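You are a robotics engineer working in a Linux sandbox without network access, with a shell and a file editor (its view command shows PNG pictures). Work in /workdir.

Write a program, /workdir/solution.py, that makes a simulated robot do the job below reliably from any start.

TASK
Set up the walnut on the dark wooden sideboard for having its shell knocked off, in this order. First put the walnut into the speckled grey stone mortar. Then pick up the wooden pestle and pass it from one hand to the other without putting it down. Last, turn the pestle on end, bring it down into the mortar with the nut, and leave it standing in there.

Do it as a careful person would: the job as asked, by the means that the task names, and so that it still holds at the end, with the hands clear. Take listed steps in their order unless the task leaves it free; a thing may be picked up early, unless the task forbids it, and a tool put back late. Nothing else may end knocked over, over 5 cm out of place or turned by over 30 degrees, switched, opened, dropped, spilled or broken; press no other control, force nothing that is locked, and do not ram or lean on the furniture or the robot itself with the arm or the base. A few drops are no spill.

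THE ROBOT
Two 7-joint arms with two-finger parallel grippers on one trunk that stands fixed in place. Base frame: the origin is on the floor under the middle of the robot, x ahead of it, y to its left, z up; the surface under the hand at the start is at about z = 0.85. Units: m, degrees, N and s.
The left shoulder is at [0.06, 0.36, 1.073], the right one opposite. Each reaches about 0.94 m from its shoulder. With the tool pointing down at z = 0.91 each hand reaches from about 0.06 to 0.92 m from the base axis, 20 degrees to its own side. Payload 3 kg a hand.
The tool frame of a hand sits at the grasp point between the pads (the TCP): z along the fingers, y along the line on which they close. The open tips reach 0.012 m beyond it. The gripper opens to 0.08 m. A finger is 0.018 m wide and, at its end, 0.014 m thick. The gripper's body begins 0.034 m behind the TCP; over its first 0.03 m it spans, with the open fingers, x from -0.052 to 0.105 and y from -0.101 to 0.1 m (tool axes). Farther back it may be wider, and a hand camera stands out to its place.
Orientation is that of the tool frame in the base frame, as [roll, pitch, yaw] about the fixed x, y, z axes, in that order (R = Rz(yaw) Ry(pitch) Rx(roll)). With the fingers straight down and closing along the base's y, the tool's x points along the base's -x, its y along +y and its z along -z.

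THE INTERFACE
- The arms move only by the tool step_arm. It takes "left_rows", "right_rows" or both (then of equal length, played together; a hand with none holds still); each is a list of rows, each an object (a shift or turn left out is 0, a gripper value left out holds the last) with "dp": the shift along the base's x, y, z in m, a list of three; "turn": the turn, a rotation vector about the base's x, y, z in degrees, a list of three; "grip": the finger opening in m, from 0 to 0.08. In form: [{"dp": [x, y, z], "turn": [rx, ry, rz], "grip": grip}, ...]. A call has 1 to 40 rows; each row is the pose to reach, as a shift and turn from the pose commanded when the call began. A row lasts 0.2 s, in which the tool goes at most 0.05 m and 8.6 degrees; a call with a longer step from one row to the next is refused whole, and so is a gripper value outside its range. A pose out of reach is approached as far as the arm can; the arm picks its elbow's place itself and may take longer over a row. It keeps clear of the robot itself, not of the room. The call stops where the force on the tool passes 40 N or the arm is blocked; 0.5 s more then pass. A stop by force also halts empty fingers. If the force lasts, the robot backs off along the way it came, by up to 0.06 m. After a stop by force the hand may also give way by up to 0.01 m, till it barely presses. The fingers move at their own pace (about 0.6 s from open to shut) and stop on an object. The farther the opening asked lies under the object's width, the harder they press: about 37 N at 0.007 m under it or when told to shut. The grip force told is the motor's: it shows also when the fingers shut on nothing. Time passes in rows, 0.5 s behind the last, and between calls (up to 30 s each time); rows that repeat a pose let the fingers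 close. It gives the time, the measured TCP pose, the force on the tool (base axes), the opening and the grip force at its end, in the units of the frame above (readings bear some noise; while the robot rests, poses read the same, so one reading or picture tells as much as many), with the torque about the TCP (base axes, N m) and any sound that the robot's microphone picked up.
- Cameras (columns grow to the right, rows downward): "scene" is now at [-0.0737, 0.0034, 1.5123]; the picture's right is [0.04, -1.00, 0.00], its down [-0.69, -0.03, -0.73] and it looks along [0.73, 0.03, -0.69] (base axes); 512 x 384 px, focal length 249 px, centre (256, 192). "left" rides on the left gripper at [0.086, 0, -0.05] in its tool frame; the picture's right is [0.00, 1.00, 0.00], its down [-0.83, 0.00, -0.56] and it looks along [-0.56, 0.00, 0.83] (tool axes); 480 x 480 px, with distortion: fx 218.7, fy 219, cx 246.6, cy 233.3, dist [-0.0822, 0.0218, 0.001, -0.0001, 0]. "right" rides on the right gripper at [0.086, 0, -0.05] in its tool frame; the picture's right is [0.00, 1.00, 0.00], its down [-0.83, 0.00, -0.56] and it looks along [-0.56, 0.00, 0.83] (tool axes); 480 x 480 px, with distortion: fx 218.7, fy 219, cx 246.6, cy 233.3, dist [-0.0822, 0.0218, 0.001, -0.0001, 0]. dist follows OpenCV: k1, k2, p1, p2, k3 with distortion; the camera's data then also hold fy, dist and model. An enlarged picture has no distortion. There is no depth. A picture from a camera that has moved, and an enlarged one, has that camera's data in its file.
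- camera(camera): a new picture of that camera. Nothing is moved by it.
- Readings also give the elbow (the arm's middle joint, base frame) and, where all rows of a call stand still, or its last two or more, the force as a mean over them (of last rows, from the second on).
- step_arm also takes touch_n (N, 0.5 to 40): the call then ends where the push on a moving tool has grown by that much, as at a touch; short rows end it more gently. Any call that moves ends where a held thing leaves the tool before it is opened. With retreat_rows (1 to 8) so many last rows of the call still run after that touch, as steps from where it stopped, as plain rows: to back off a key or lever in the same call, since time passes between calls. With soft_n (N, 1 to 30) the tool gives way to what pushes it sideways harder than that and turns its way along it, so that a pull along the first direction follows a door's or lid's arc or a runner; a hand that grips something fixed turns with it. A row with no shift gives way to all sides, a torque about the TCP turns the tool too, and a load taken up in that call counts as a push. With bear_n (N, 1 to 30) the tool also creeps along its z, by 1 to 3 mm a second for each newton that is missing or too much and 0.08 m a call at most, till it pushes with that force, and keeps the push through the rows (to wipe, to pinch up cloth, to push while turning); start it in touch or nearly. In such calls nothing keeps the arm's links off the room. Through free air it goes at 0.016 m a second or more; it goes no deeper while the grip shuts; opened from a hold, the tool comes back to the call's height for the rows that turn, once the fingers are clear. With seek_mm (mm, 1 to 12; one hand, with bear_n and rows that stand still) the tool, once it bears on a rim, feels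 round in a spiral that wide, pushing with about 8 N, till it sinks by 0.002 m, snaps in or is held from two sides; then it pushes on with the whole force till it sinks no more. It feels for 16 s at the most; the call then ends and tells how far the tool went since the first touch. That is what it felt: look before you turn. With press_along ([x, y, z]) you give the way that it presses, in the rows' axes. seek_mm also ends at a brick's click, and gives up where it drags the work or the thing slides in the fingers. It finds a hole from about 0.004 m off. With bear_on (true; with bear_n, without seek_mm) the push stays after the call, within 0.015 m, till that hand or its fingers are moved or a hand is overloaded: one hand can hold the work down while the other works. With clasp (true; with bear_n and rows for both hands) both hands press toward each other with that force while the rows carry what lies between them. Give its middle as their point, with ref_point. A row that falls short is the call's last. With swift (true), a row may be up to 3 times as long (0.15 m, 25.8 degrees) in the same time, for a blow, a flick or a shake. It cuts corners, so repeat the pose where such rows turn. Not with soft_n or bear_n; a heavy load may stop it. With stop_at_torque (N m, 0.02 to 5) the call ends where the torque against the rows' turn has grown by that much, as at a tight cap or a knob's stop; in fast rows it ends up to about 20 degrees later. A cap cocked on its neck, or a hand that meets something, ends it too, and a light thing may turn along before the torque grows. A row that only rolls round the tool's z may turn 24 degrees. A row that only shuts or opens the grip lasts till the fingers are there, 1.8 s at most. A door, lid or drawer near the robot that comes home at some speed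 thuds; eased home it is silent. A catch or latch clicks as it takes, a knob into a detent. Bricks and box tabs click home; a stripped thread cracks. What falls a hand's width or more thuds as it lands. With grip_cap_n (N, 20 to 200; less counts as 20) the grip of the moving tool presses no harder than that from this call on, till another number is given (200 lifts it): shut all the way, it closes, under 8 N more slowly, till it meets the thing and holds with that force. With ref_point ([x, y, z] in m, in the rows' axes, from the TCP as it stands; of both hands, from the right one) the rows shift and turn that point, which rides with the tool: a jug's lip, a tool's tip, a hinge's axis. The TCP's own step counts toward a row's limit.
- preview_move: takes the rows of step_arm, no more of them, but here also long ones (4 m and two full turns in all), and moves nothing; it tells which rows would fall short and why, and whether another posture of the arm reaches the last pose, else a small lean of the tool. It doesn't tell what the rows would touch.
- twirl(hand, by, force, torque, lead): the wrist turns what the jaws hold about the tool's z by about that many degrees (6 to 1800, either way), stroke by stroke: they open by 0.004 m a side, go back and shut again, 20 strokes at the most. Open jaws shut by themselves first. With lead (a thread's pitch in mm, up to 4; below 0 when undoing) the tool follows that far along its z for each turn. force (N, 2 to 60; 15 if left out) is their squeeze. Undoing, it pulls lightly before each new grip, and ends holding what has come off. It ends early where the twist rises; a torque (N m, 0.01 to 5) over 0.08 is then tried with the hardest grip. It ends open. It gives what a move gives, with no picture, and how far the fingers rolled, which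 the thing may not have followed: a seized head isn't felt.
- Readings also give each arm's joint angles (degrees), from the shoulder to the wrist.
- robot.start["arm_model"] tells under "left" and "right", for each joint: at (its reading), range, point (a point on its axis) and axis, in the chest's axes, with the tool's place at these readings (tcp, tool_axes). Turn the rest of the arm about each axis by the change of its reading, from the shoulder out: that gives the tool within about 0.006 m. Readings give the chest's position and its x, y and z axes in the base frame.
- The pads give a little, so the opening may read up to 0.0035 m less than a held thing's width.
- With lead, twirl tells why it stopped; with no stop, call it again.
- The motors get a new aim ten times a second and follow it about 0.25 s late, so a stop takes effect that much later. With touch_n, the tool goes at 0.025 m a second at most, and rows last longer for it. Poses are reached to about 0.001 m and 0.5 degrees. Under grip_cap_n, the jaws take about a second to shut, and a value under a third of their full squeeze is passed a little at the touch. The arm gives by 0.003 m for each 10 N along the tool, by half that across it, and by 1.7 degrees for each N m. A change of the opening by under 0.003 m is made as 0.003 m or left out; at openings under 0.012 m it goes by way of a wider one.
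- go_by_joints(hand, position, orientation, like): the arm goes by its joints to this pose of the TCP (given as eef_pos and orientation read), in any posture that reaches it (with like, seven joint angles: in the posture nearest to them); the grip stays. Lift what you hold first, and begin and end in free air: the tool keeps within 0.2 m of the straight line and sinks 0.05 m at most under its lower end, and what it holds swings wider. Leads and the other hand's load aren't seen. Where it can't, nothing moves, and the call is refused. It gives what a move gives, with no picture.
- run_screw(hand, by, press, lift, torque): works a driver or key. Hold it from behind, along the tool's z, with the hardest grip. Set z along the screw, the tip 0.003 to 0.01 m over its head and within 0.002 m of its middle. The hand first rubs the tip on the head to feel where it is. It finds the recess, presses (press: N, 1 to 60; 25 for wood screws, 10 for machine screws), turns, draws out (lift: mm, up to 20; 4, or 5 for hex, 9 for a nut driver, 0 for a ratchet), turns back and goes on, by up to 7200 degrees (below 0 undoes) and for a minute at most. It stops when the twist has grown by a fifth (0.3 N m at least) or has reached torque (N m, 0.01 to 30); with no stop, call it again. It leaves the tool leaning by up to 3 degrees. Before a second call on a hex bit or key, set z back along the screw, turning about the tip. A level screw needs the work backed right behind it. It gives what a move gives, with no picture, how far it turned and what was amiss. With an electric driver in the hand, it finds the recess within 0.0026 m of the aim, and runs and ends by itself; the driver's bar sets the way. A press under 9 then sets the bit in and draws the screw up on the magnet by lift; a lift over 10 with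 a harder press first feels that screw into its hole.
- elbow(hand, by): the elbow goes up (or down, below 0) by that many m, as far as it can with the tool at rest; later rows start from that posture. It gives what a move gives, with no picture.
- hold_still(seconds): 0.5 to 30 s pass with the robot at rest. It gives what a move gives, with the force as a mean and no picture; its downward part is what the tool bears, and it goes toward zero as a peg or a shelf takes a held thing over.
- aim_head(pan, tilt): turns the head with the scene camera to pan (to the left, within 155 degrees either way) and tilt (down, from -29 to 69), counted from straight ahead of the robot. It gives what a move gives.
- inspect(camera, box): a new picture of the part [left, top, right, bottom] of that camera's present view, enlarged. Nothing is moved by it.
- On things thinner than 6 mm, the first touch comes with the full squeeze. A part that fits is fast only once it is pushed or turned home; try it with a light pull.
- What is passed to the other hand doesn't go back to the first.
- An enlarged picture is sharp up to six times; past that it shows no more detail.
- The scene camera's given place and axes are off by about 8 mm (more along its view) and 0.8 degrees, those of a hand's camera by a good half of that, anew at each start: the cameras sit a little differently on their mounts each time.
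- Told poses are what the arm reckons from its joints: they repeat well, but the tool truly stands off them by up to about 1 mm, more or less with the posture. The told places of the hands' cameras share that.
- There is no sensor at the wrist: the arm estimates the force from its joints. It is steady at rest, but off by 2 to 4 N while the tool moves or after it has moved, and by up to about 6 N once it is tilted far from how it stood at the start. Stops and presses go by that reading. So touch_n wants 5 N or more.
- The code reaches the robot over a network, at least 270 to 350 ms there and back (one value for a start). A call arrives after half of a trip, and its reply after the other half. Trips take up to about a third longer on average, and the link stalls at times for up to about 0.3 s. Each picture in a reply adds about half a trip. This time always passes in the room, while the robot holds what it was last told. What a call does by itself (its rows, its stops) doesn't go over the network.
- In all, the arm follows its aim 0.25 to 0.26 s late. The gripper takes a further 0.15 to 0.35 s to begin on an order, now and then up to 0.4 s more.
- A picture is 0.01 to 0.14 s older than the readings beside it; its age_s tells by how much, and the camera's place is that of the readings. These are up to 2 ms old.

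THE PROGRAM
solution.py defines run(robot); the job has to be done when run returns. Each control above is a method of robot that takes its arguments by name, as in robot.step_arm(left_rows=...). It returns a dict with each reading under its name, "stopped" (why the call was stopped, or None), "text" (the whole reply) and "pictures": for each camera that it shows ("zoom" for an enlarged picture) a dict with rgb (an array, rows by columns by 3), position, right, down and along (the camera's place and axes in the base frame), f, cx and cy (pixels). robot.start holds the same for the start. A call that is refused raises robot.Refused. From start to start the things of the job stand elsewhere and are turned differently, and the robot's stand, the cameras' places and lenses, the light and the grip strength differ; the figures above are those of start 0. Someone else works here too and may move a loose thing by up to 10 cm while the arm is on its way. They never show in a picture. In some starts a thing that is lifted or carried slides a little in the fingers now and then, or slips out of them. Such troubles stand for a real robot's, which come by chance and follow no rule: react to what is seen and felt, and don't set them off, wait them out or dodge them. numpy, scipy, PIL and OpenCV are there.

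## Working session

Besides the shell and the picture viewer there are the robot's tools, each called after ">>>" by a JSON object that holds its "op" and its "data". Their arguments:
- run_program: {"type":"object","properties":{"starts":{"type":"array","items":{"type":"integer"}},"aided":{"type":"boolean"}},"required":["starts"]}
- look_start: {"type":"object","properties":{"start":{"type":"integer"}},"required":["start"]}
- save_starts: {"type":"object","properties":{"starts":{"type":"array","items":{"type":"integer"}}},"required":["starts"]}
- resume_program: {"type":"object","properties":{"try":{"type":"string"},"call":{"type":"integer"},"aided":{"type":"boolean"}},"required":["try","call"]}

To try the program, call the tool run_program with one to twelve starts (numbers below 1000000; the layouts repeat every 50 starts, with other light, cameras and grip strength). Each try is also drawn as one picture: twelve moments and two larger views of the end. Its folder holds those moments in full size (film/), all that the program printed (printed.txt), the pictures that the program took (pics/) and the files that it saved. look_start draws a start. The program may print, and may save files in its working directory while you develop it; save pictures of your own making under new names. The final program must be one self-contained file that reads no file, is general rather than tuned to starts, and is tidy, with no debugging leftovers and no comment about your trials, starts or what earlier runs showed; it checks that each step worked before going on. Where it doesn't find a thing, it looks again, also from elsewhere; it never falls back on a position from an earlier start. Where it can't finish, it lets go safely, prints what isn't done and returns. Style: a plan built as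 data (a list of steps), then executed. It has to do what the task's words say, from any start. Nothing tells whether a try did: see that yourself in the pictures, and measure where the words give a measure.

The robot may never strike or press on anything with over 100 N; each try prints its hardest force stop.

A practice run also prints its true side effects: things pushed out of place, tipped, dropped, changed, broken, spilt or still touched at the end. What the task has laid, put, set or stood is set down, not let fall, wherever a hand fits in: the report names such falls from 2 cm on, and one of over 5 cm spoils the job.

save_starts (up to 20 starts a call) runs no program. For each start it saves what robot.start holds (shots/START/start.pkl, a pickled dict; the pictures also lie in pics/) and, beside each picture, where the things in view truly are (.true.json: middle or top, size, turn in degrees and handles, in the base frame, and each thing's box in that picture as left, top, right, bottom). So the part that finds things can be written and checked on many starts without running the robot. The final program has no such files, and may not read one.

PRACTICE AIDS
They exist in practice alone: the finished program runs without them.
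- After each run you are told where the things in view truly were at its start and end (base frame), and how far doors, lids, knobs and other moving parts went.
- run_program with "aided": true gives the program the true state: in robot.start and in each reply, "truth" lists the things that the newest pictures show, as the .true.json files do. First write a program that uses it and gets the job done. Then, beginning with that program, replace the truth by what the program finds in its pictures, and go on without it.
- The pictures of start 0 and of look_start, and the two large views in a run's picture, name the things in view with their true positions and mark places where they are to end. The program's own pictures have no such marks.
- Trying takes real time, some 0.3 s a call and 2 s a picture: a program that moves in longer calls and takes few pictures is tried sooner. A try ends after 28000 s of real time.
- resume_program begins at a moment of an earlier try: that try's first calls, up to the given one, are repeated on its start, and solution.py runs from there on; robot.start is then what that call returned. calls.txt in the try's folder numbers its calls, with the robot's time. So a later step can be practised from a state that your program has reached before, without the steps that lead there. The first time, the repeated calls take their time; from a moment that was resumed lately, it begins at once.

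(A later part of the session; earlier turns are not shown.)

```bash
cd /workdir && cat p5_job.py
```

```text
# -------------------------------------------------------------------- the job

# Places to look from; the first two go together and show the whole sideboard.
LOOKOUTS = [("left", facing((0.44, 0.22, TOP + 0.35), -8, 8)),
            ("right", facing((0.44, -0.16, TOP + 0.35), 20, 8)),
            ("right", facing((0.64, -0.16, TOP + 0.33), 0, 28)),
            ("left", facing((0.64, 0.12, TOP + 0.33), 0, 28)),
            ("right", facing((0.6, -0.22, TOP + 0.27), 75, 12)),
            ("left", facing((0.6, 0.22, TOP + 0.27), -75, 12)),
            ("right", facing((0.42, 0.0, TOP + 0.27), 10, 0))]
WIDTHS = {"walnut": (0.024, 0.041), "pestle": (0.015, 0.039)}
HEAD, WAIST = 0.05, -0.044      # where along the pestle the giving and the taking hand grip it

# Ways to hold things, each with a cost: the less, the better.
WALNUT_HOLDS = [(abs(lean) / 40, held(180 + lean, 0, 0.004)) for lean in (0, 10, -10, 20, -20, 30, -30, -42)]
HEAD_HOLDS = [(cost, held(slant, HEAD, 0.001)) for cost, slant in
              ((0, 90), (0.3, 102), (0.5, 78), (1, 113), (1.3, 66), (1.5, -112), (2, -122))]
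SLIDE_HOLDS = [(abs(abs(slant) - 90) / 30, held(slant, along, 0.004))
               for along, slant in product((HEAD, 0.01, WAIST), (90, -90, 113, -113, 67, -67, 55, -125))]
RAKE_HOLDS = [(3, Thing(np.array([side * gap, -end * along, 0.001]), end * Y))
              for (along, gap), side, end in product(((-0.018, 0.0245), (0.025, 0.03)), (1, -1), (1, -1))]


class Job:
    """The two hands, the room and the steps that PLAN strings together."""

    def __init__(self, robot):
        self.robot, self.room, self.readings = robot, Room(), dict(robot.start)
        self.hands = {side: Hand(robot, self.readings, self.room, side) for side in ("left", "right")}
        self.hands["left"].other, self.hands["right"].other = self.hands["right"], self.hands["left"]
        self.taker = None       # the hand that the pestle has been passed to

    def holder(self, name):
        return next((hand for hand in self.hands.values() if hand.load == name), None)

    def wait(self, seconds):
        self.readings.update(self.robot.hold_still(seconds=seconds))

    # Looking

    def note(self, view):
        """Enter what a view shows into the room; gives the names of those things."""
        things = self.room.things
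        names = [name for name in PROFILE if not self.holder(name)
                 and (name == "mortar" or "mortar" not in things or not self.room.in_mortar(name))]
        seen = {name: thing for name, (thing, _) in find_things(view, self.room.board, names).items()
                if name not in things or length(thing.centre - things[name].centre) < 0.14}
        things.update(seen)
        return set(seen)

    def look_into_mortar(self, views, name):
        """Whether the views show this thing in the mortar; if so, its place is entered."""
        find = find_nut_in_mortar if name == "walnut" else find_pestle_in_mortar
        thing = find(views, self.room.things["mortar"]) if "mortar" in self.room.things else None
        if thing:
            self.room.things[name] = thing
        return thing is not None

    def search(self, *names):
        """Look from one place after another till all these things are found."""
        def missing():
            return [name for name in names if name not in self.room.things]
        for side, pose in LOOKOUTS[2:] + LOOKOUTS[:2]:
            hand = self.hands[side]
            if missing() and not hand.load:
                hand.other.park()
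                if hand.route(pose, 0.08):
                    hand.travel(pose, 0.08)
                    view = hand.look()
                    self.note(view)
                    for name in set(missing()) & set(WIDTHS):
                        self.look_into_mortar([view], name)
        if missing():
            raise Setback(f"the {missing()[0]} is not to be seen")

    def sight(self, hand, name, leeway):
        """Look at a thing again, and check that it is still about where it was."""
        before, view = self.room.things[name], hand.look()
        inside = name != "mortar" and self.room.in_mortar(name)
        if name not in self.note(view) and not (inside and self.look_into_mortar([view], name)):
            thing, quality = fit([view], name, before, resting(name), 0.01, self.room.board)
            if quality < 0.5:
                del self.room.things[name]
                raise Setback(f"the {name} is no longer where it was")
            self.room.things[name] = thing
        thing = self.room.things[name]
        if length(thing.centre - before.centre) + 0.1 * length(thing.axis - before.axis) > leeway:
            raise Setback(f"the {name} is {100 * length(thing.centre - before.centre):.0f} cm from where it was")
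        return thing, view

    def survey(self):
        """Find the sideboard and the things on it."""
        views = []
        inner_first = sorted(LOOKOUTS[:2], key=lambda lookout: abs(self.hands[lookout[0]].pose.p[1]))
        for side, pose in inner_first + LOOKOUTS[:1:-1]:
            if len(views) >= 2:
                self.hands[side].other.park()
            self.hands[side].travel(pose, 0.08)
            views.append(self.hands[side].look())
            self.room.board = find_board(views) if len(views) >= 2 else None
            if self.room.board:
                break
        else:
            raise Setback("the sideboard is not to be seen")
        for view in views:
            self.note(view)
        self.search("mortar", "walnut", "pestle")

    # Ways to grip and to put down

    @staticmethod
    def grips(thing, holds, every=15):
        """Options to get at a thing with these holds, from all sides but below."""
        for (cost, hold), across in product(holds, around(thing.axis, every)):
            pose = pose_for(hold, thing, across)
            if pose.R[2, 2] < -0.3:
                yield Option(cost + 3 * abs(pose.R[2, 1]), hold, across, [hover(pose), pose])

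    def ways_into_mortar(self):
        """Options to reach into the mortar with the walnut, as low as can be."""
        mortar = self.room.things["mortar"]
        for lean, heading in product((0, -6, 6, -12, 12, -18, 18), range(0, 360, 15)):
            pose = reach_into(mortar, facing(mortar.centre, heading, lean).R, 0.04)
            yield Option(abs(lean) / 6, None, None, [shifted(pose, 0.08 * Z - 0.08 * flat(pose.R[:, 2])), pose])

    def ways_to_stand(self, hold):
        """Options to stand the pestle in the mortar when it is held like this."""
        standing = Thing(at_height(self.room.things["mortar"].centre, FLOOR + 0.074), -Z)
        for across in around(Z, 10):
            pose = pose_for(hold, standing, across)
            ahead = unit(flat(pose.R[:, 2]))
            if ahead[0] > 0:
                yield Option(1 - ahead[0], hold, across,
                             [shifted(pose, rise * Z + advance * ahead)
                              for rise, advance in ((0.095, -0.04), (0.085, 0.025), (0, 0.02), (0, -0.02))])

    def waist_holds(self, hand):
        """Holds at the pestle's waist with which this hand can stand it in the mortar."""
        holds = []
        for cost, slant, depth in ((0, 35, 0.002), (0.6, 48, 0.002), (2, 62, 0.004)):
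            way = hand.choose(self.ways_to_stand(held(-slant, WAIST, depth)), 0.05, ("pestle", "walnut"))
            if way:
                holds.append((cost + way.cost, way.hold))
        return holds

    def close_in(self, grip, name, opening):
        """Bring the open fingers to a thing, looking at it again on the way."""
        hand = grip.hand
        hand.other.park()
        hand.travel(grip.poses[0], opening, grip.poses[1:])
        for distance, leeway in ((0.045, 0.025), (0, 0.01)):
            goal = pose_for(grip.hold, self.sight(hand, name, leeway)[0], grip.across)
            if not hand.rehearse(grip._replace(poses=[goal]), opening, [name], hand.other.posture, 0.003):
                raise Setback(f"the way to the {name} is not free")
            hand.edge_in(backed(goal, distance))

    def take(self, grip, name):
        hand = grip.hand
        self.close_in(grip, name, 0.06)
        thing, inside = self.room.things[name], self.room.in_mortar(name)
        hand.shut_on(name, grip.hold, WIDTHS[name])
        lifted = shifted(hand.pose, -0.11 * thing.axis if inside else 0.02 * Z)
        hand.way_out = [lifted] if inside else [lifted, hover(hand.pose)]
        hand.back_out()

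    def set_down(self, hand):
        """Lay what the hand carries on a free spot that both hands reach."""
        name, spots = hand.load, self.room.top_points()
        space = np.minimum(self.room.distance(spots + 0.015 * Z), self.room.board.inset(spots))
        merit = np.minimum(space, BULK[name][0] + 0.06) - 0.1 * length(flat(spots) - 0.55 * X)
        spot = at_height(spots[np.argmax(merit)], MIDDLE[name] + 0.003)
        lying = [Thing(spot, axis) for axis in ([Z] if name == "walnut" else around(Z, 30))]
        ways = [way for thing in lying for way in self.grips(thing, [(0, hand.hold)], 30)]
        way = hand.choose(ways, 0.06, other=hand.other.posture, routed=True)
        if way is None:
            raise Setback(f"there is no place to put the {name} down")
        above, goal = way.poses
        hand.travel(above, then=[goal])
        hand.way_out = [above]
        hand.feel([goal, shifted(goal, -0.004 * Z)], 6)
        self.room.things[name] = to_base(hand.pose, hand.hold)
        hand.open(0.06)
        hand.back_out()

    # The walnut

    def pick_walnut(self):
        self.search("mortar", "walnut")
        if self.room.in_mortar("walnut"):
            return
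        grips, choices = list(self.grips(self.room.things["walnut"], WALNUT_HOLDS, 6)), []
        for hand in self.hands.values():
            grip, onward = hand.choose(grips, 0.06, ["walnut"]), hand.choose(self.ways_into_mortar(), 0.04, ["mortar"])
            if grip:
                choices.append(grip._replace(cost=grip.cost + (onward.cost if onward else 8)))
        if not choices:
            raise Setback("neither hand can get at the walnut")
        self.take(cheapest(choices), "walnut")

    def put_walnut(self):
        hand = self.holder("walnut")
        if hand is None:
            return
        self.search("mortar")
        hand.other.park()
        way = hand.choose(self.ways_into_mortar(), 0.04, ["mortar"], routed=True)
        if way is None:
            self.set_down(hand)
            raise Setback(f"the {hand.side} hand doesn't reach into the mortar")
        above, goal = way.poses
        hand.travel(above, then=[goal])
        for height, leeway in ((0.058, 0.025), (0, 0.005)):
            goal = reach_into(self.sight(hand, "mortar", leeway)[0], goal.R, 0.04)
            hand.edge_in(backed(goal, height))
        hand.open(hand.opening + 0.006)
        self.wait(0.5)
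        hand.back_out()
        if not self.look_into_mortar([hand.look()], "walnut"):
            raise Setback("the walnut is not to be seen in the mortar")

    # The pestle

    def best_grip(self, pestle, holds):
        return cheapest(hand.choose(self.grips(pestle, holds[hand]), 0.06, ["pestle"]) for hand in holds)

    def ways_to_shift(self, pestle, holds):
        """Options to slide or rake the pestle over the top to where it can be gripped, or has more room."""
        sideways = unit(np.cross(pestle.axis, Z))
        slid, raked = list(self.grips(pestle, SLIDE_HOLDS, 180)), list(self.grips(pestle, RAKE_HOLDS))
        for bearing, distance, angle in product(range(0, 360, 45), (0.035, 0.08), (0, -50, 50)):
            shift, twist = distance * turn(Z, bearing) @ sideways, turn(Z, angle)
            target = Thing(pestle.centre + shift, twist @ pestle.axis)
            ends = [thing.centre + np.linspace(-0.06, 0.06, 5)[:, None] * thing.axis for thing in (pestle, target)]
            spaces = [self.room.distance(beads, ["pestle"]).min() for beads in np.linspace(*ends, 5)]
            if min(spaces) < min(spaces[0], 0.035) or self.room.board.inset(ends[1]).min() < 0.035:
                continue
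            grip = self.best_grip(target, holds)
            cost = (grip.cost if grip else 40 - 100 * spaces[-1]) + 5 * distance + abs(angle) / 100
            pushing = [way for way in raked if angle == 0 and way.poses[1].R[2, 2] < -0.8
                       and angle_between(flat(way.across * way.hold.centre[0]), shift) < 20]
            for way in slid + pushing:
                end = pose_for(way.hold, target, twist @ way.across)
                yield way._replace(cost=cost + way.cost, poses=way.poses + path(way.poses[1], end, 0.1))

    def shift_pestle(self, way):
        hand = way.hand
        self.close_in(way, "pestle", 0.05)
        try:
            if abs(way.hold.axis[1]) < 0.7:
                hand.shut_on("pestle", way.hold, WIDTHS["pestle"])
            hand.feel(way.poses[-1:], 12)
        finally:
            hand.open(0.05)
            hand.way_out = [hover(hand.pose)]
            self.room.things["pestle"] = to_base(hand.pose, way.hold)
        hand.back_out()
        self.sight(hand, "pestle", np.inf)

    def fetch_pestle(self, holds):
        """Pick the pestle up with one of these hands and holds, if need be after moving it into the open."""
        for shifts_left in (3, 2, 1, 0):
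            pestle = self.room.things["pestle"]
            grip, shift = self.best_grip(pestle, holds), None
            if shifts_left and not grip and not self.room.in_mortar("pestle"):
                ways = list(self.ways_to_shift(pestle, holds))
                shift = cheapest(hand.choose(ways, 0.05, ["pestle"]) for hand in holds)
            if not shift:
                break
            self.shift_pestle(shift)
        if grip:
            self.take(grip, "pestle")
        return grip is not None

    def pick_pestle(self):
        """Once the pestle has been passed on, the hand that took it picks it up again if it can."""
        self.search("mortar", "pestle")
        if self.taker and self.fetch_pestle({self.taker: self.waist_holds(self.taker)}):
            return
        holds = {}
        for hand in [self.taker.other] if self.taker else self.hands.values():
            onward = min((cost for cost, _ in self.waist_holds(hand.other)), default=np.inf)
            holds[hand] = [(cost + onward, hold) for cost, hold in HEAD_HOLDS]
        if not self.fetch_pestle(holds):
            raise Setback("neither hand can get at the pestle")

    def measure_hold(self, hand, views):
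        """See how the pestle lies in this hand."""
        pestle = find_held_pestle(views, hand.pose, hand.hold)
        if pestle is None:
            raise Setback(f"the pestle is not to be made out in the {hand.side} hand")
        hand.hold = to_tool(hand.pose, pestle)
        return pestle

    def ways_to_offer(self, giver, holds):
        """Options to hold the pestle out to the other hand, low over a free patch of the top."""
        for x, y, z, heading in product((0.47, 0.53, 0.59), (-0.14, -0.07, 0, 0.07, 0.14), (0.14, 0.19), (0, 20)):
            pestle = Thing(np.array([x, y, TOP + z]), turn(Z, -heading * giver.outward) @ Y * giver.outward)
            below = at_height(pestle.centre, MIDDLE["pestle"])[None]
            space = min(self.room.distance(below)[0], self.room.board.inset(below)[0])
            for way in self.grips(pestle, [(2 * penalty(space, 0.12) + 5 * z, giver.hold)], 180):
                way = giver.choose([way._replace(poses=way.poses[1:])], 0.06)
                grip = way and giver.other.choose(self.grips(pestle, holds), 0.05, other=way.posture)
                if grip:
                    yield way._replace(cost=way.cost + grip.cost)

    def pass_pestle(self):
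        giver = self.holder("pestle")
        if giver is self.taker:
            return
        self.search("mortar")
        taker = giver.other
        taker.park()
        self.measure_hold(giver, [giver.look()])
        holds = self.waist_holds(taker)
        offer = giver.choose(self.ways_to_offer(giver, holds), 0.06, routed=True)
        if offer:
            giver.travel(offer.poses[0])
        grips = self.grips(to_base(giver.pose, giver.hold), holds)
        grip = offer and taker.choose(grips, 0.05, other=giver.posture, routed=True)
        if grip is None:
            self.set_down(giver)
            raise Setback(f"the {taker.side} hand can't get at the pestle's handle")
        taker.travel(grip.poses[0], 0.05, grip.poses[1:])
        for distance in (0.05, 0):
            pestle = self.measure_hold(giver, [giver.look(), taker.look()])
            goal = pose_for(grip.hold, pestle, grip.across)
            if not taker.rehearse(grip._replace(poses=[goal]), 0.05, (), giver.posture, 0):
                raise Setback("the way to the pestle's handle is not free")
            taker.edge_in(backed(goal, distance))
        taker.shut_on("pestle", grip.hold, (0.015, 0.029))
        self.taker, taker.way_out = taker, []
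        giver.way_out = [shifted(backed(giver.pose, 0.05), 0.04 * pestle.axis)]
        giver.open(0.06)
        giver.back_out()
        taker.check_load()

    def stand_pestle(self):
        hand = self.holder("pestle")
        self.search("mortar")
        hand.other.park()
        way = hand.choose(self.ways_to_stand(hand.hold), 0.05, ("mortar", "walnut"), routed=True)
        if way is None:
            raise Setback(f"the {hand.side} hand can't bring the pestle over the mortar")
        hand.travel(way.poses[0], then=way.poses[1:])
        mortar, view = self.sight(hand, "mortar", 0.025)
        self.measure_hold(hand, [view])
        self.look_into_mortar([view], "walnut")
        away = unit(flat(mortar.centre - self.room.things["walnut"].centre))

        def upright(aside, height):
            centre = at_height(mortar.centre + aside * away, FLOOR + height + 0.074)
            return pose_for(hand.hold, Thing(centre, -Z), way.across)
        # The head goes down by the wall opposite the nut and follows the bowl inward, easing the nut aside.
        hand.edge_in(upright(0.025, 0.085))
        hand.way_out = [hand.pose]
        self.measure_hold(hand, [hand.look()])
        if not hand.feel([upright(0.026, 0.03), upright(0.023, 0.012), upright(0.017, 0.002), upright(0.017, -0.012)],
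                         6, 0.003):
            raise Setback("the pestle has not met the mortar's floor")
        self.measure_hold(hand, [hand.look()])
        self.room.things["pestle"] = to_base(hand.pose, hand.hold)
        hand.way_out = [backed(hand.pose, 0.09)]
        hand.open(hand.opening + 0.004)
        self.wait(1)
        hand.open(0.05)
        hand.back_out()

    def check_mortar(self):
        self.wait(2)
        self.taker.look()

    def clear_hands(self):
        for hand in self.hands.values():
            hand.park()

    def recover(self):
        """Bring both hands back into free air."""
        for hand in self.hands.values():
            for action in (hand.check_load, hand.back_out):
                try:
                    action()
                except (Setback, self.robot.Refused) as trouble:
                    print(f"While backing out: {trouble}.")

    def let_go(self):
        """Put down what is still held and draw back, as far as that can be done."""
        for hand in self.hands.values():
            try:
                if hand.load:
                    self.set_down(hand)
                hand.park()
            except (Setback, self.robot.Refused) as trouble:
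                print(f"While letting go: {trouble}.")


Step = namedtuple("Step", "words action thing")
PLAN = [Step("find the things", Job.survey, None),
        Step("pick up the walnut", Job.pick_walnut, "walnut"),
        Step("put the walnut into the mortar", Job.put_walnut, "walnut"),
        Step("pick up the pestle", Job.pick_pestle, "pestle"),
        Step("pass the pestle to the other hand", Job.pass_pestle, "pestle"),
        Step("stand the pestle in the mortar", Job.stand_pestle, "pestle"),
        Step("see that the pestle stays standing", Job.check_mortar, "pestle"),
        Step("take the hands clear", Job.clear_hands, None)]
MOST_SETBACKS = 12


def run(robot):
    job, number, setbacks = Job(robot), 0, 0
    while number < len(PLAN) and setbacks <= MOST_SETBACKS:
        step = PLAN[number]
        try:
            step.action(job)
            number += 1
        except (Setback, robot.Refused) as trouble:
            print(f"Setback at '{step.words}': {trouble}.")
            setbacks += 1
            job.recover()
            if step.thing:
                # Go on from picking the thing up, or from the step after that if it is still held.
                number = [other.thing for other in PLAN].index(step.thing) + bool(job.holder(step.thing))
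    if number < len(PLAN):
        job.let_go()
        print("Not done: " + "; ".join(step.words for step in PLAN[number:]) + ".")
    else:
        print("Done: the walnut is in the mortar, and the pestle has changed hands and stands in it.")
```

```bash
cd /workdir && cat build.sh dev_tail.py fake.py ft.sh lk.py ed.py; nproc; free -g; ls runs runs/008_start0 shots | head -80
```

```text
#!/bin/sh
cd /workdir
cat p1_geo.py p2a.py p2b.py p3_plan.py p4_hand.py p5_job.py > sol.py
if [ "$1" = final ]; then cp sol.py solution.py; else cat sol.py dev_tail.py $1 > solution.py; fi
python3 -m pyflakes sol.py 2>/dev/null; python3 -c "import solution" && wc -l sol.py


# ================================ development logging (not part of the final program)
import pickle as _pk, time as _time, traceback as _tb
np.set_printoptions(precision=1, suppress=True, linewidth=220)
_N = {'walnut': 'walnut', 'boxwood pestle': 'pestle', 'mortar': 'mortar', 'beeswax tin': 'tin', 'felt polishing block': 'block'}
_T, _LOG, _J = {}, [], []
class _Rec:
    def __init__(s, r): s._r = r; s.start = r.start; s.Refused = r.Refused; s.n = 0; s._up(r.start)
    def _up(s, rep):
        for t in rep.get('truth') or []:
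            if t['name'] in _N and 'centre' in t: _T[_N[t['name']]] = t
    def __getattr__(s, k):
        f = getattr(s._r, k)
        def g(**kw):
            s.n += 1; rep = f(**kw); old = dict(_T); s._up(rep)
            ch = ' '.join(f"{n}@{t['centre']}/{t['yaw']:.0f}/{t['tilt']}" for n, t in _T.items() if n not in old or length(np.array(t['centre']) - old[n]['centre']) > 0.0012 or (n=='pestle' and t['tilt'] != old[n]['tilt']))
            if k == 'step_arm':
                h = 'left' if 'left_rows' in kw else 'right'
                print(f"  {s.n} t{rep['t']:.0f} {h[0].upper()} n{len(kw[h+'_rows'])} {np.round(np.array(rep[h+'_eef_pos'])*1000).astype(int)} o{rep[h+'_opening']*1000:.1f} F{np.array(rep[h+'_ft_force'])} q{np.round(rep[h+'_joint angles']).astype(int)}", ('STOP ' + rep['stopped'][:90]) if rep['stopped'] else '', ch, rep.get('sound', ''))
            elif ch: print(f"  {s.n} {k}", ch)
            return rep
        return g
def _err(n, t):
    if n not in _T or t is None: return f'{n}:{None if t is None else np.round(t.centre*1000)}'
    o = f"{n}:{(t.centre - _T[n]['centre']) * 1000}"
    if n == 'pestle': o += f" yaw {np.degrees(np.arctan2(t.axis[1], t.axis[0])):.1f}/{_T[n]['yaw']} tilt {np.degrees(np.arcsin(abs(t.axis[2]))):.1f}/{_T[n]['tilt']}"
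    return o
def _wrap(owner, name, after):
    get, put = (owner.get, owner.__setitem__) if isinstance(owner, dict) else (lambda n: getattr(owner, n), lambda n, v: setattr(owner, n, v))
    f = get(name)
    def g(*a, **k):
        t0 = _time.process_time(); r = f(*a, **k); after(r, _time.process_time() - t0, *a, **k); return r
    put(name, g)
def _look(v, dt, h):
    v.n = h.robot.n
    _LOG.append(dict(n=h.robot.n, side=h.side, pose=tuple(h.pose), opening=h.opening, mount=h.mount_error, mq=h.mount_quality, truth=dict(_T), load=h.load, hold=h.hold and tuple(h.hold),
                     other=(tuple(h.other.pose), h.other.opening, h.other.load, h.other.hold and tuple(h.other.hold)), things={k: tuple(t) for k, t in h.room.things.items()},
                     board=h.room.board and (h.room.board.origin, h.room.board.axes[:, 0])))
    print(f'  {v.n} look {h.side}' + (f' mount {h.mount_error*[1000,1000,1000,1]} q{h.mount_quality:.2f}' if h.opening > .078 else ''))
_wrap(Hand, 'look', _look)
_wrap(globals(), 'find_things', lambda r, dt, *a: print('     found', ' '.join(_err(n, t) + f'({q:.2f})' for n, (t, q) in r.items()), f'{dt:.1f}s'))
_wrap(globals(), 'find_nut_in_mortar', lambda r, dt, *a: print('     in mortar', _err('walnut', r)))
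_wrap(globals(), 'find_pestle_in_mortar', lambda r, dt, *a: print('     in mortar', _err('pestle', r), r and np.round(angle_between(r.axis, -Z), 1)))
_wrap(globals(), 'find_held_pestle', lambda r, dt, v, pose, hold, *a: print('     held', _err('pestle', r), r and (to_tool(pose, r).centre * 1000, round(float(np.degrees(np.arctan2(*to_tool(pose, r).axis[::2]))), 1), round(float(np.degrees(to_tool(pose, r).axis[1])), 1)), f'{dt:.1f}s'))
_run = run
def run(robot):
    rec = _Rec(robot)
    def named(st):
        def act(job):
            print(f'== {st.words} (cpu {_time.process_time():.0f}s)'); st.action(job)
        return st._replace(action=act)
    PLAN[:] = [named(st) for st in PLAN]
    try: _run(rec)
    except Exception: print(_tb.format_exc())
    finally: _pk.dump(_LOG, open('looks.pkl', 'wb'))
"""offline planner test with a kinematic fake robot and true-state vision"""
import sys,time,io,contextlib,numpy as np,dv,sol
from sol import *
np.set_printoptions(precision=2,suppress=True,linewidth=200)
N={'walnut':'walnut','pestle':'boxwood pestle','mortar':'mortar','tin':'beeswax tin','block':'felt polishing block'}
def layout(s):
    th=dv.truth(s%30); o,ex,ey=dv.board(th); b=Board(o+.177*ex-.05*ey,ex)
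    T={n:Thing(np.array(th[m]['centre']),unit(turn(Z,th[m]['yaw'])@X+.045*Z) if n=='pestle' else Z) for n,m in N.items() if m in th}
    if s>=30:
        r=np.random.default_rng(s)
        T['pestle']=Thing(T['pestle'].centre,turn(Z,r.uniform(0,360))@T['pestle'].axis)
        n=r.choice(['walnut','pestle','mortar'])
        for i in range(100):
            c=T[n].centre+turn(Z,r.uniform(0,360))@X*r.uniform(.04,.1); R=Room(); R.board=b; R.things=T
            rad={'walnut':.018,'pestle':.074,'mortar':.065}[n]
            if R.distance(c[None],[n])[0]>rad+.03 and b.inset(c)>rad*.8+.015: T[n]=Thing(c,T[n].axis); break
    return b,T
class Fake:
    class Refused(Exception): pass
    def __init__(s,n):
        s.start=dv.start(n%30); s.r=dict(s.start); s.board,s.T=layout(n); s.held={}; s.t=0; s.log=[]
        ch=Pose(np.array(s.r['chest position']),np.array(s.r['chest axes']).T); s.arm={h:Arm(s.r['arm_model'][h],ch,1) for h in('left','right')}
    def hold_still(s,seconds): s.t+=seconds; return dict(s.r,stopped=None)
    def elbow(s,hand,by):
        a=s.arm[hand]; P0=a.posture(a.rest); s.r[hand+'_joint angles']=a.follow(P0,path(P0.tool,a.posture(np.array(s.r[hand+'_joint angles'])).tool))[-1].angles; s.log.append('elb'); return s.r
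    def step_arm(s,touch_n=None,**kw):
        (k,rows),=kw.items(); h=k[:-5]; a=s.arm[h]; P=a.posture(np.array(s.r[h+'_joint angles'])); p0=P.tool; stop=None; last=np.zeros(6); lee=99
        for row in rows:
            cur=np.r_[row.get('dp',[0,0,0]),row.get('turn',[0,0,0])]; assert length(cur[:3]-last[:3])<=.05 and length(cur[3:]-last[3:])<=8.6,(cur,last); last=cur
            Q=a.follow(P,[Pose(p0.p+cur[:3],Rotation.from_rotvec(cur[3:],degrees=True).as_matrix()@p0.R)])
            if not Q: break
            P=Q[0]; s.t+=.2; lee=min(lee,a.leeway(P))
            if h in s.held:
                n,hold=s.held[h]; s.T[n]=to_base(P.tool,hold)
                if touch_n and n=='pestle' and s.T[n].axis[2]<-.9 and s.T[n].centre[2]<FLOOR+.074: stop='touch'; break
            if h not in s.held and touch_n==12:
                if row is rows[0]: rk=to_tool(p0,s.T['pestle']); s.log.append(h[0].upper()+' rake')
                s.T['pestle']=to_base(P.tool,rk)
            if 'grip' in row:
                s.r[h+'_opening']=row['grip']; s.held.pop(h,None)
                if row['grip']==0:
                    n='walnut' if length(s.T['walnut'].centre-P.tool.p)<.01 else 'pestle'; hold=to_tool(P.tool,s.T[n]); s.held[h]=n,hold
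                    s.r[h+'_opening']=.033 if n=='walnut' else .0205 if hold.centre@hold.axis>0 else .031
                    s.log.append(f"{h[0].upper()}{n[0]} sl{np.degrees(np.arctan2(hold.axis[0],hold.axis[2])):.0f} lee{a.leeway(P):.0f}"+(f' @{P.tool.p}' if P.tool.p[2]>.9 else ''))
                elif len(rows)==1 and row['grip']<.045: s.log.append(f"rel{angle_between(P.tool.R[:,2],-Z):.0f} lee{a.leeway(P):.0f}")
        s.t+=1; s.r.update({h+'_joint angles':P.angles,h+'_eef_pos':P.tool.p,h+'_orientation':Rotation.from_matrix(P.tool.R).as_euler('xyz',degrees=True),'stopped':stop})
        if V: print(h,len(rows),P.tool.p,np.round(P.angles))
        return s.r
import os
def why(h,o,opening,without):
    out=[]
    for lw in(False,True):
        lim=h.arm.limits.copy(); h.arm.limits=lim*0+[-999,999]
        P=h.arm.follow(h.posture,path(h.pose,o.poses[0],.12,lw)+o.poses[1:]); h.arm.limits=lim
        if not P: out.append('far'); continue
        A=np.array([p.angles for p in P]); m=np.minimum(A-lim[:,0],lim[:,1]-A)
        if m.min()<2: out.append(f'j{m.min(0).argmin()+1}:{m.min():.0f}/{m[-len(o.poses):].min():.0f}'); continue
        c=[]
        for p in P[-len(o.poses):]:
            L=h.arm.links(p); pts=p.tool.p+hand_points(opening)@p.tool.R.T; C=np.vstack([L.centres,pts]); r=np.r_[L.radii,np.zeros(len(pts))]; d={}
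            for i,b in enumerate(FIXTURES): d[f'fix{i}']=box_distance(h.room.board.local(C),b[None])-r
            for n,t in h.room.things.items():
                if n not in without: R=Room(); R.things={n:t}; d[n]=R.distance(C)-r
            d['top']=(C[:,2]-r-TOP)*np.where(r>0,1,10)
            if 0:
                O=h.other.arm.links(h.other.posture); d['ohand']=box_distance((C-h.other.pose.p)@h.other.pose.R,hand_boxes(h.other.opening))-r
                for i in range(len(O.radii)): d[f'olink{i}']=length(C-O.centres[i])-O.radii[i]-r
            k=min(d,key=lambda k:d[k].min()); i=d[k].argmin(); c.append((round(d[k].min()*1000),k,f'L{i}' if r[i] else np.round((C[i]-p.tool.p)@p.tool.R*1000).astype(int).tolist()))
        out.append(str(min(c,key=lambda c:c[0])))
    return out
if os.environ.get('WHY'):
    _c=sol.Hand.choose; sol.MOST_SETBACKS=0
    def choose(h,options,opening,without=(),**k):
        options=list(options); r=_c(h,options,opening,without,**k); fn=sys._getframe(1).f_code.co_name
        if r is None and fn in os.environ['WHY']:
            print('NONE',h.side,fn,len(options),file=sys.stderr); rows=[(o,why(h,o,opening,without)) for o in options]
            rows.sort(key=lambda r:-max([int(w[1:].split(',')[0]) for w in r[1] if w[0]=='(']+[-500+int(w.split('/')[1]) for w in r[1] if w[0]=='j']+[-999]))
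            for o,w in rows[:3]: print('   z',o.poses[-1].R[:,2],'x',o.poses[-1].R[:,0],w,file=sys.stderr)
        if r and 'ALL' in os.environ['WHY']: print('  chose',fn,h.side,f'{r.cost:.2f}',r.poses[-1].p,r.poses[-1].R[:,2],why(h,r,opening,without))
        return r
    sol.Hand.choose=choose
V=len(sys.argv)==2
for n in range(int(sys.argv[1]),int(sys.argv[-1])+V):
    F=Fake(n); sol.Hand.look=lambda h:None; sol.find_board=lambda v:F.board
    sol.find_things=lambda v,b,w:{k:(t,1) for k,t in F.T.items() if k in w}
    sol.find_nut_in_mortar=lambda *a:Thing(at_height(F.T['walnut'].centre+[.001,.002,0],FLOOR+.0155),Z); sol.find_held_pestle=sol.find_pestle_in_mortar=lambda *a:F.T['pestle']
    t0=time.process_time(); out=io.StringIO()
    with contextlib.redirect_stdout(sys.stdout if V else out): sol.run(F)
    L=out.getvalue().splitlines()
    print(n,f'{F.t:.0f}s cpu{time.process_time()-t0:.0f}',' | '.join(F.log),'' if len(L)<2 else f'\n    !! {len(L)} {L[0]} ... {L[-1][:30]}',flush=True)
#!/bin/sh
# ft.sh from mid to
cd /workdir; export OMP_NUM_THREADS=1; timeout 570 python3 fake.py $1 $2 > /tmp/f0.txt 2>&1 & timeout 570 python3 fake.py $2 $3 > /tmp/f1.txt 2>&1; wait; cat /tmp/f0.txt /tmp/f1.txt > /tmp/f.txt
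"""recorded looks of a run as Views"""
import pickle,glob,os,dv,numpy as np
from sol import *
np.set_printoptions(precision=1,suppress=True,linewidth=220)
def looks(run):
    L=pickle.load(open(f'/workdir/runs/{run}/looks.pkl','rb')); fs=[f[:-4] for f in sorted(glob.glob(f'/workdir/runs/{run}/pics/*.png')) if '/000_' not in f]
    assert len(L)==len(fs),(len(L),len(fs))
    for l,f in zip(L,fs): l['file']=f; l['tag']=run[:3]+'s'+run[9:]+':'+f.split('/')[-1][:5]
    return L
def view(l):
    r=Room(); r.board=l['board'] and Board(*l['board']); r.things={k:Thing(*t) for k,t in l['things'].items()}
    v=View(dv.load(l['file']),Pose(*l['pose']),l['opening'],l['mount']); v.balance(r.top_points()); v.room=r; return v
def true(l,n):
    t=l['truth'].get(n)
    if not t: return None
    if n!='pestle': return Thing(np.array(t['centre']),Z)
    a,e=np.radians([t['yaw'],t['tilt']]); e=e if t['tilt']<4 else -e
    return Thing(np.array(t['centre']),np.array([np.cos(a)*abs(np.cos(e)),np.sin(a)*abs(np.cos(e)),np.sin(e)]))
def draw(v,items,z=2):
    im=cv2.resize(np.clip(v.rgb,0,255).astype(np.uint8),None,fx=z,fy=z,interpolation=cv2.INTER_CUBIC)[:,:,::-1].copy()
    for (n,t),c in zip(items,[(0,255,0),(255,0,255),(255,255,0),(0,0,255)]*3):
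        if t is not None:
            for p in (v.project(outline(v,n,t)[0])+.5)*z-.5: cv2.circle(im,tuple(np.round(p).astype(int).tolist()),1,c,-1)
    return im
def sub(f,a,b,n=1):
    s=open(f).read(); assert s.count(a)>=1,(f,a); assert n==0 or s.count(a)==1,('many',f,a); open(f,'w').write(s.replace(a,b))
def between(f,a,b,new):
    s=open(f).read(); i=s.index(a); j=s.index(b,i+1) if b else len(s); open(f,'w').write(s[:i]+new+s[j:])
2
               total        used        free      shared  buff/cache   available
Mem:               3           0           3           0           0           3
Swap:              0           0           0
runs:
003_start0
004_start0
005_start13
006_start0
007_start0
007_start15
008_start0
009_start22

runs/008_start0:
calls.txt
film
film.png
looks.pkl
pics
printed.txt
solution.py

shots:
0
1
10
11
12
13
14
15
16
17
18
19
2
20
21
22
23
24
25
26
27
28
29
3
4
5
6
7
8
9
```

View /workdir/start0/pics/000_scene.png

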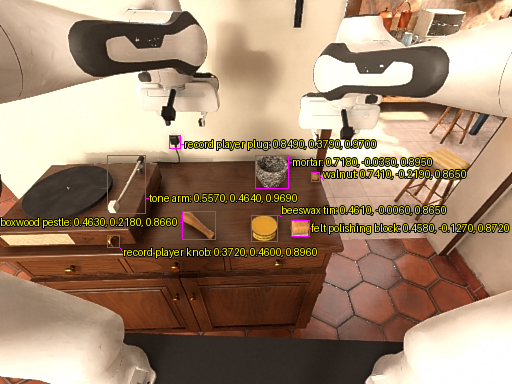

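```bash
cd /workdir && ./build.sh
```

```text
1312 sol.py
```

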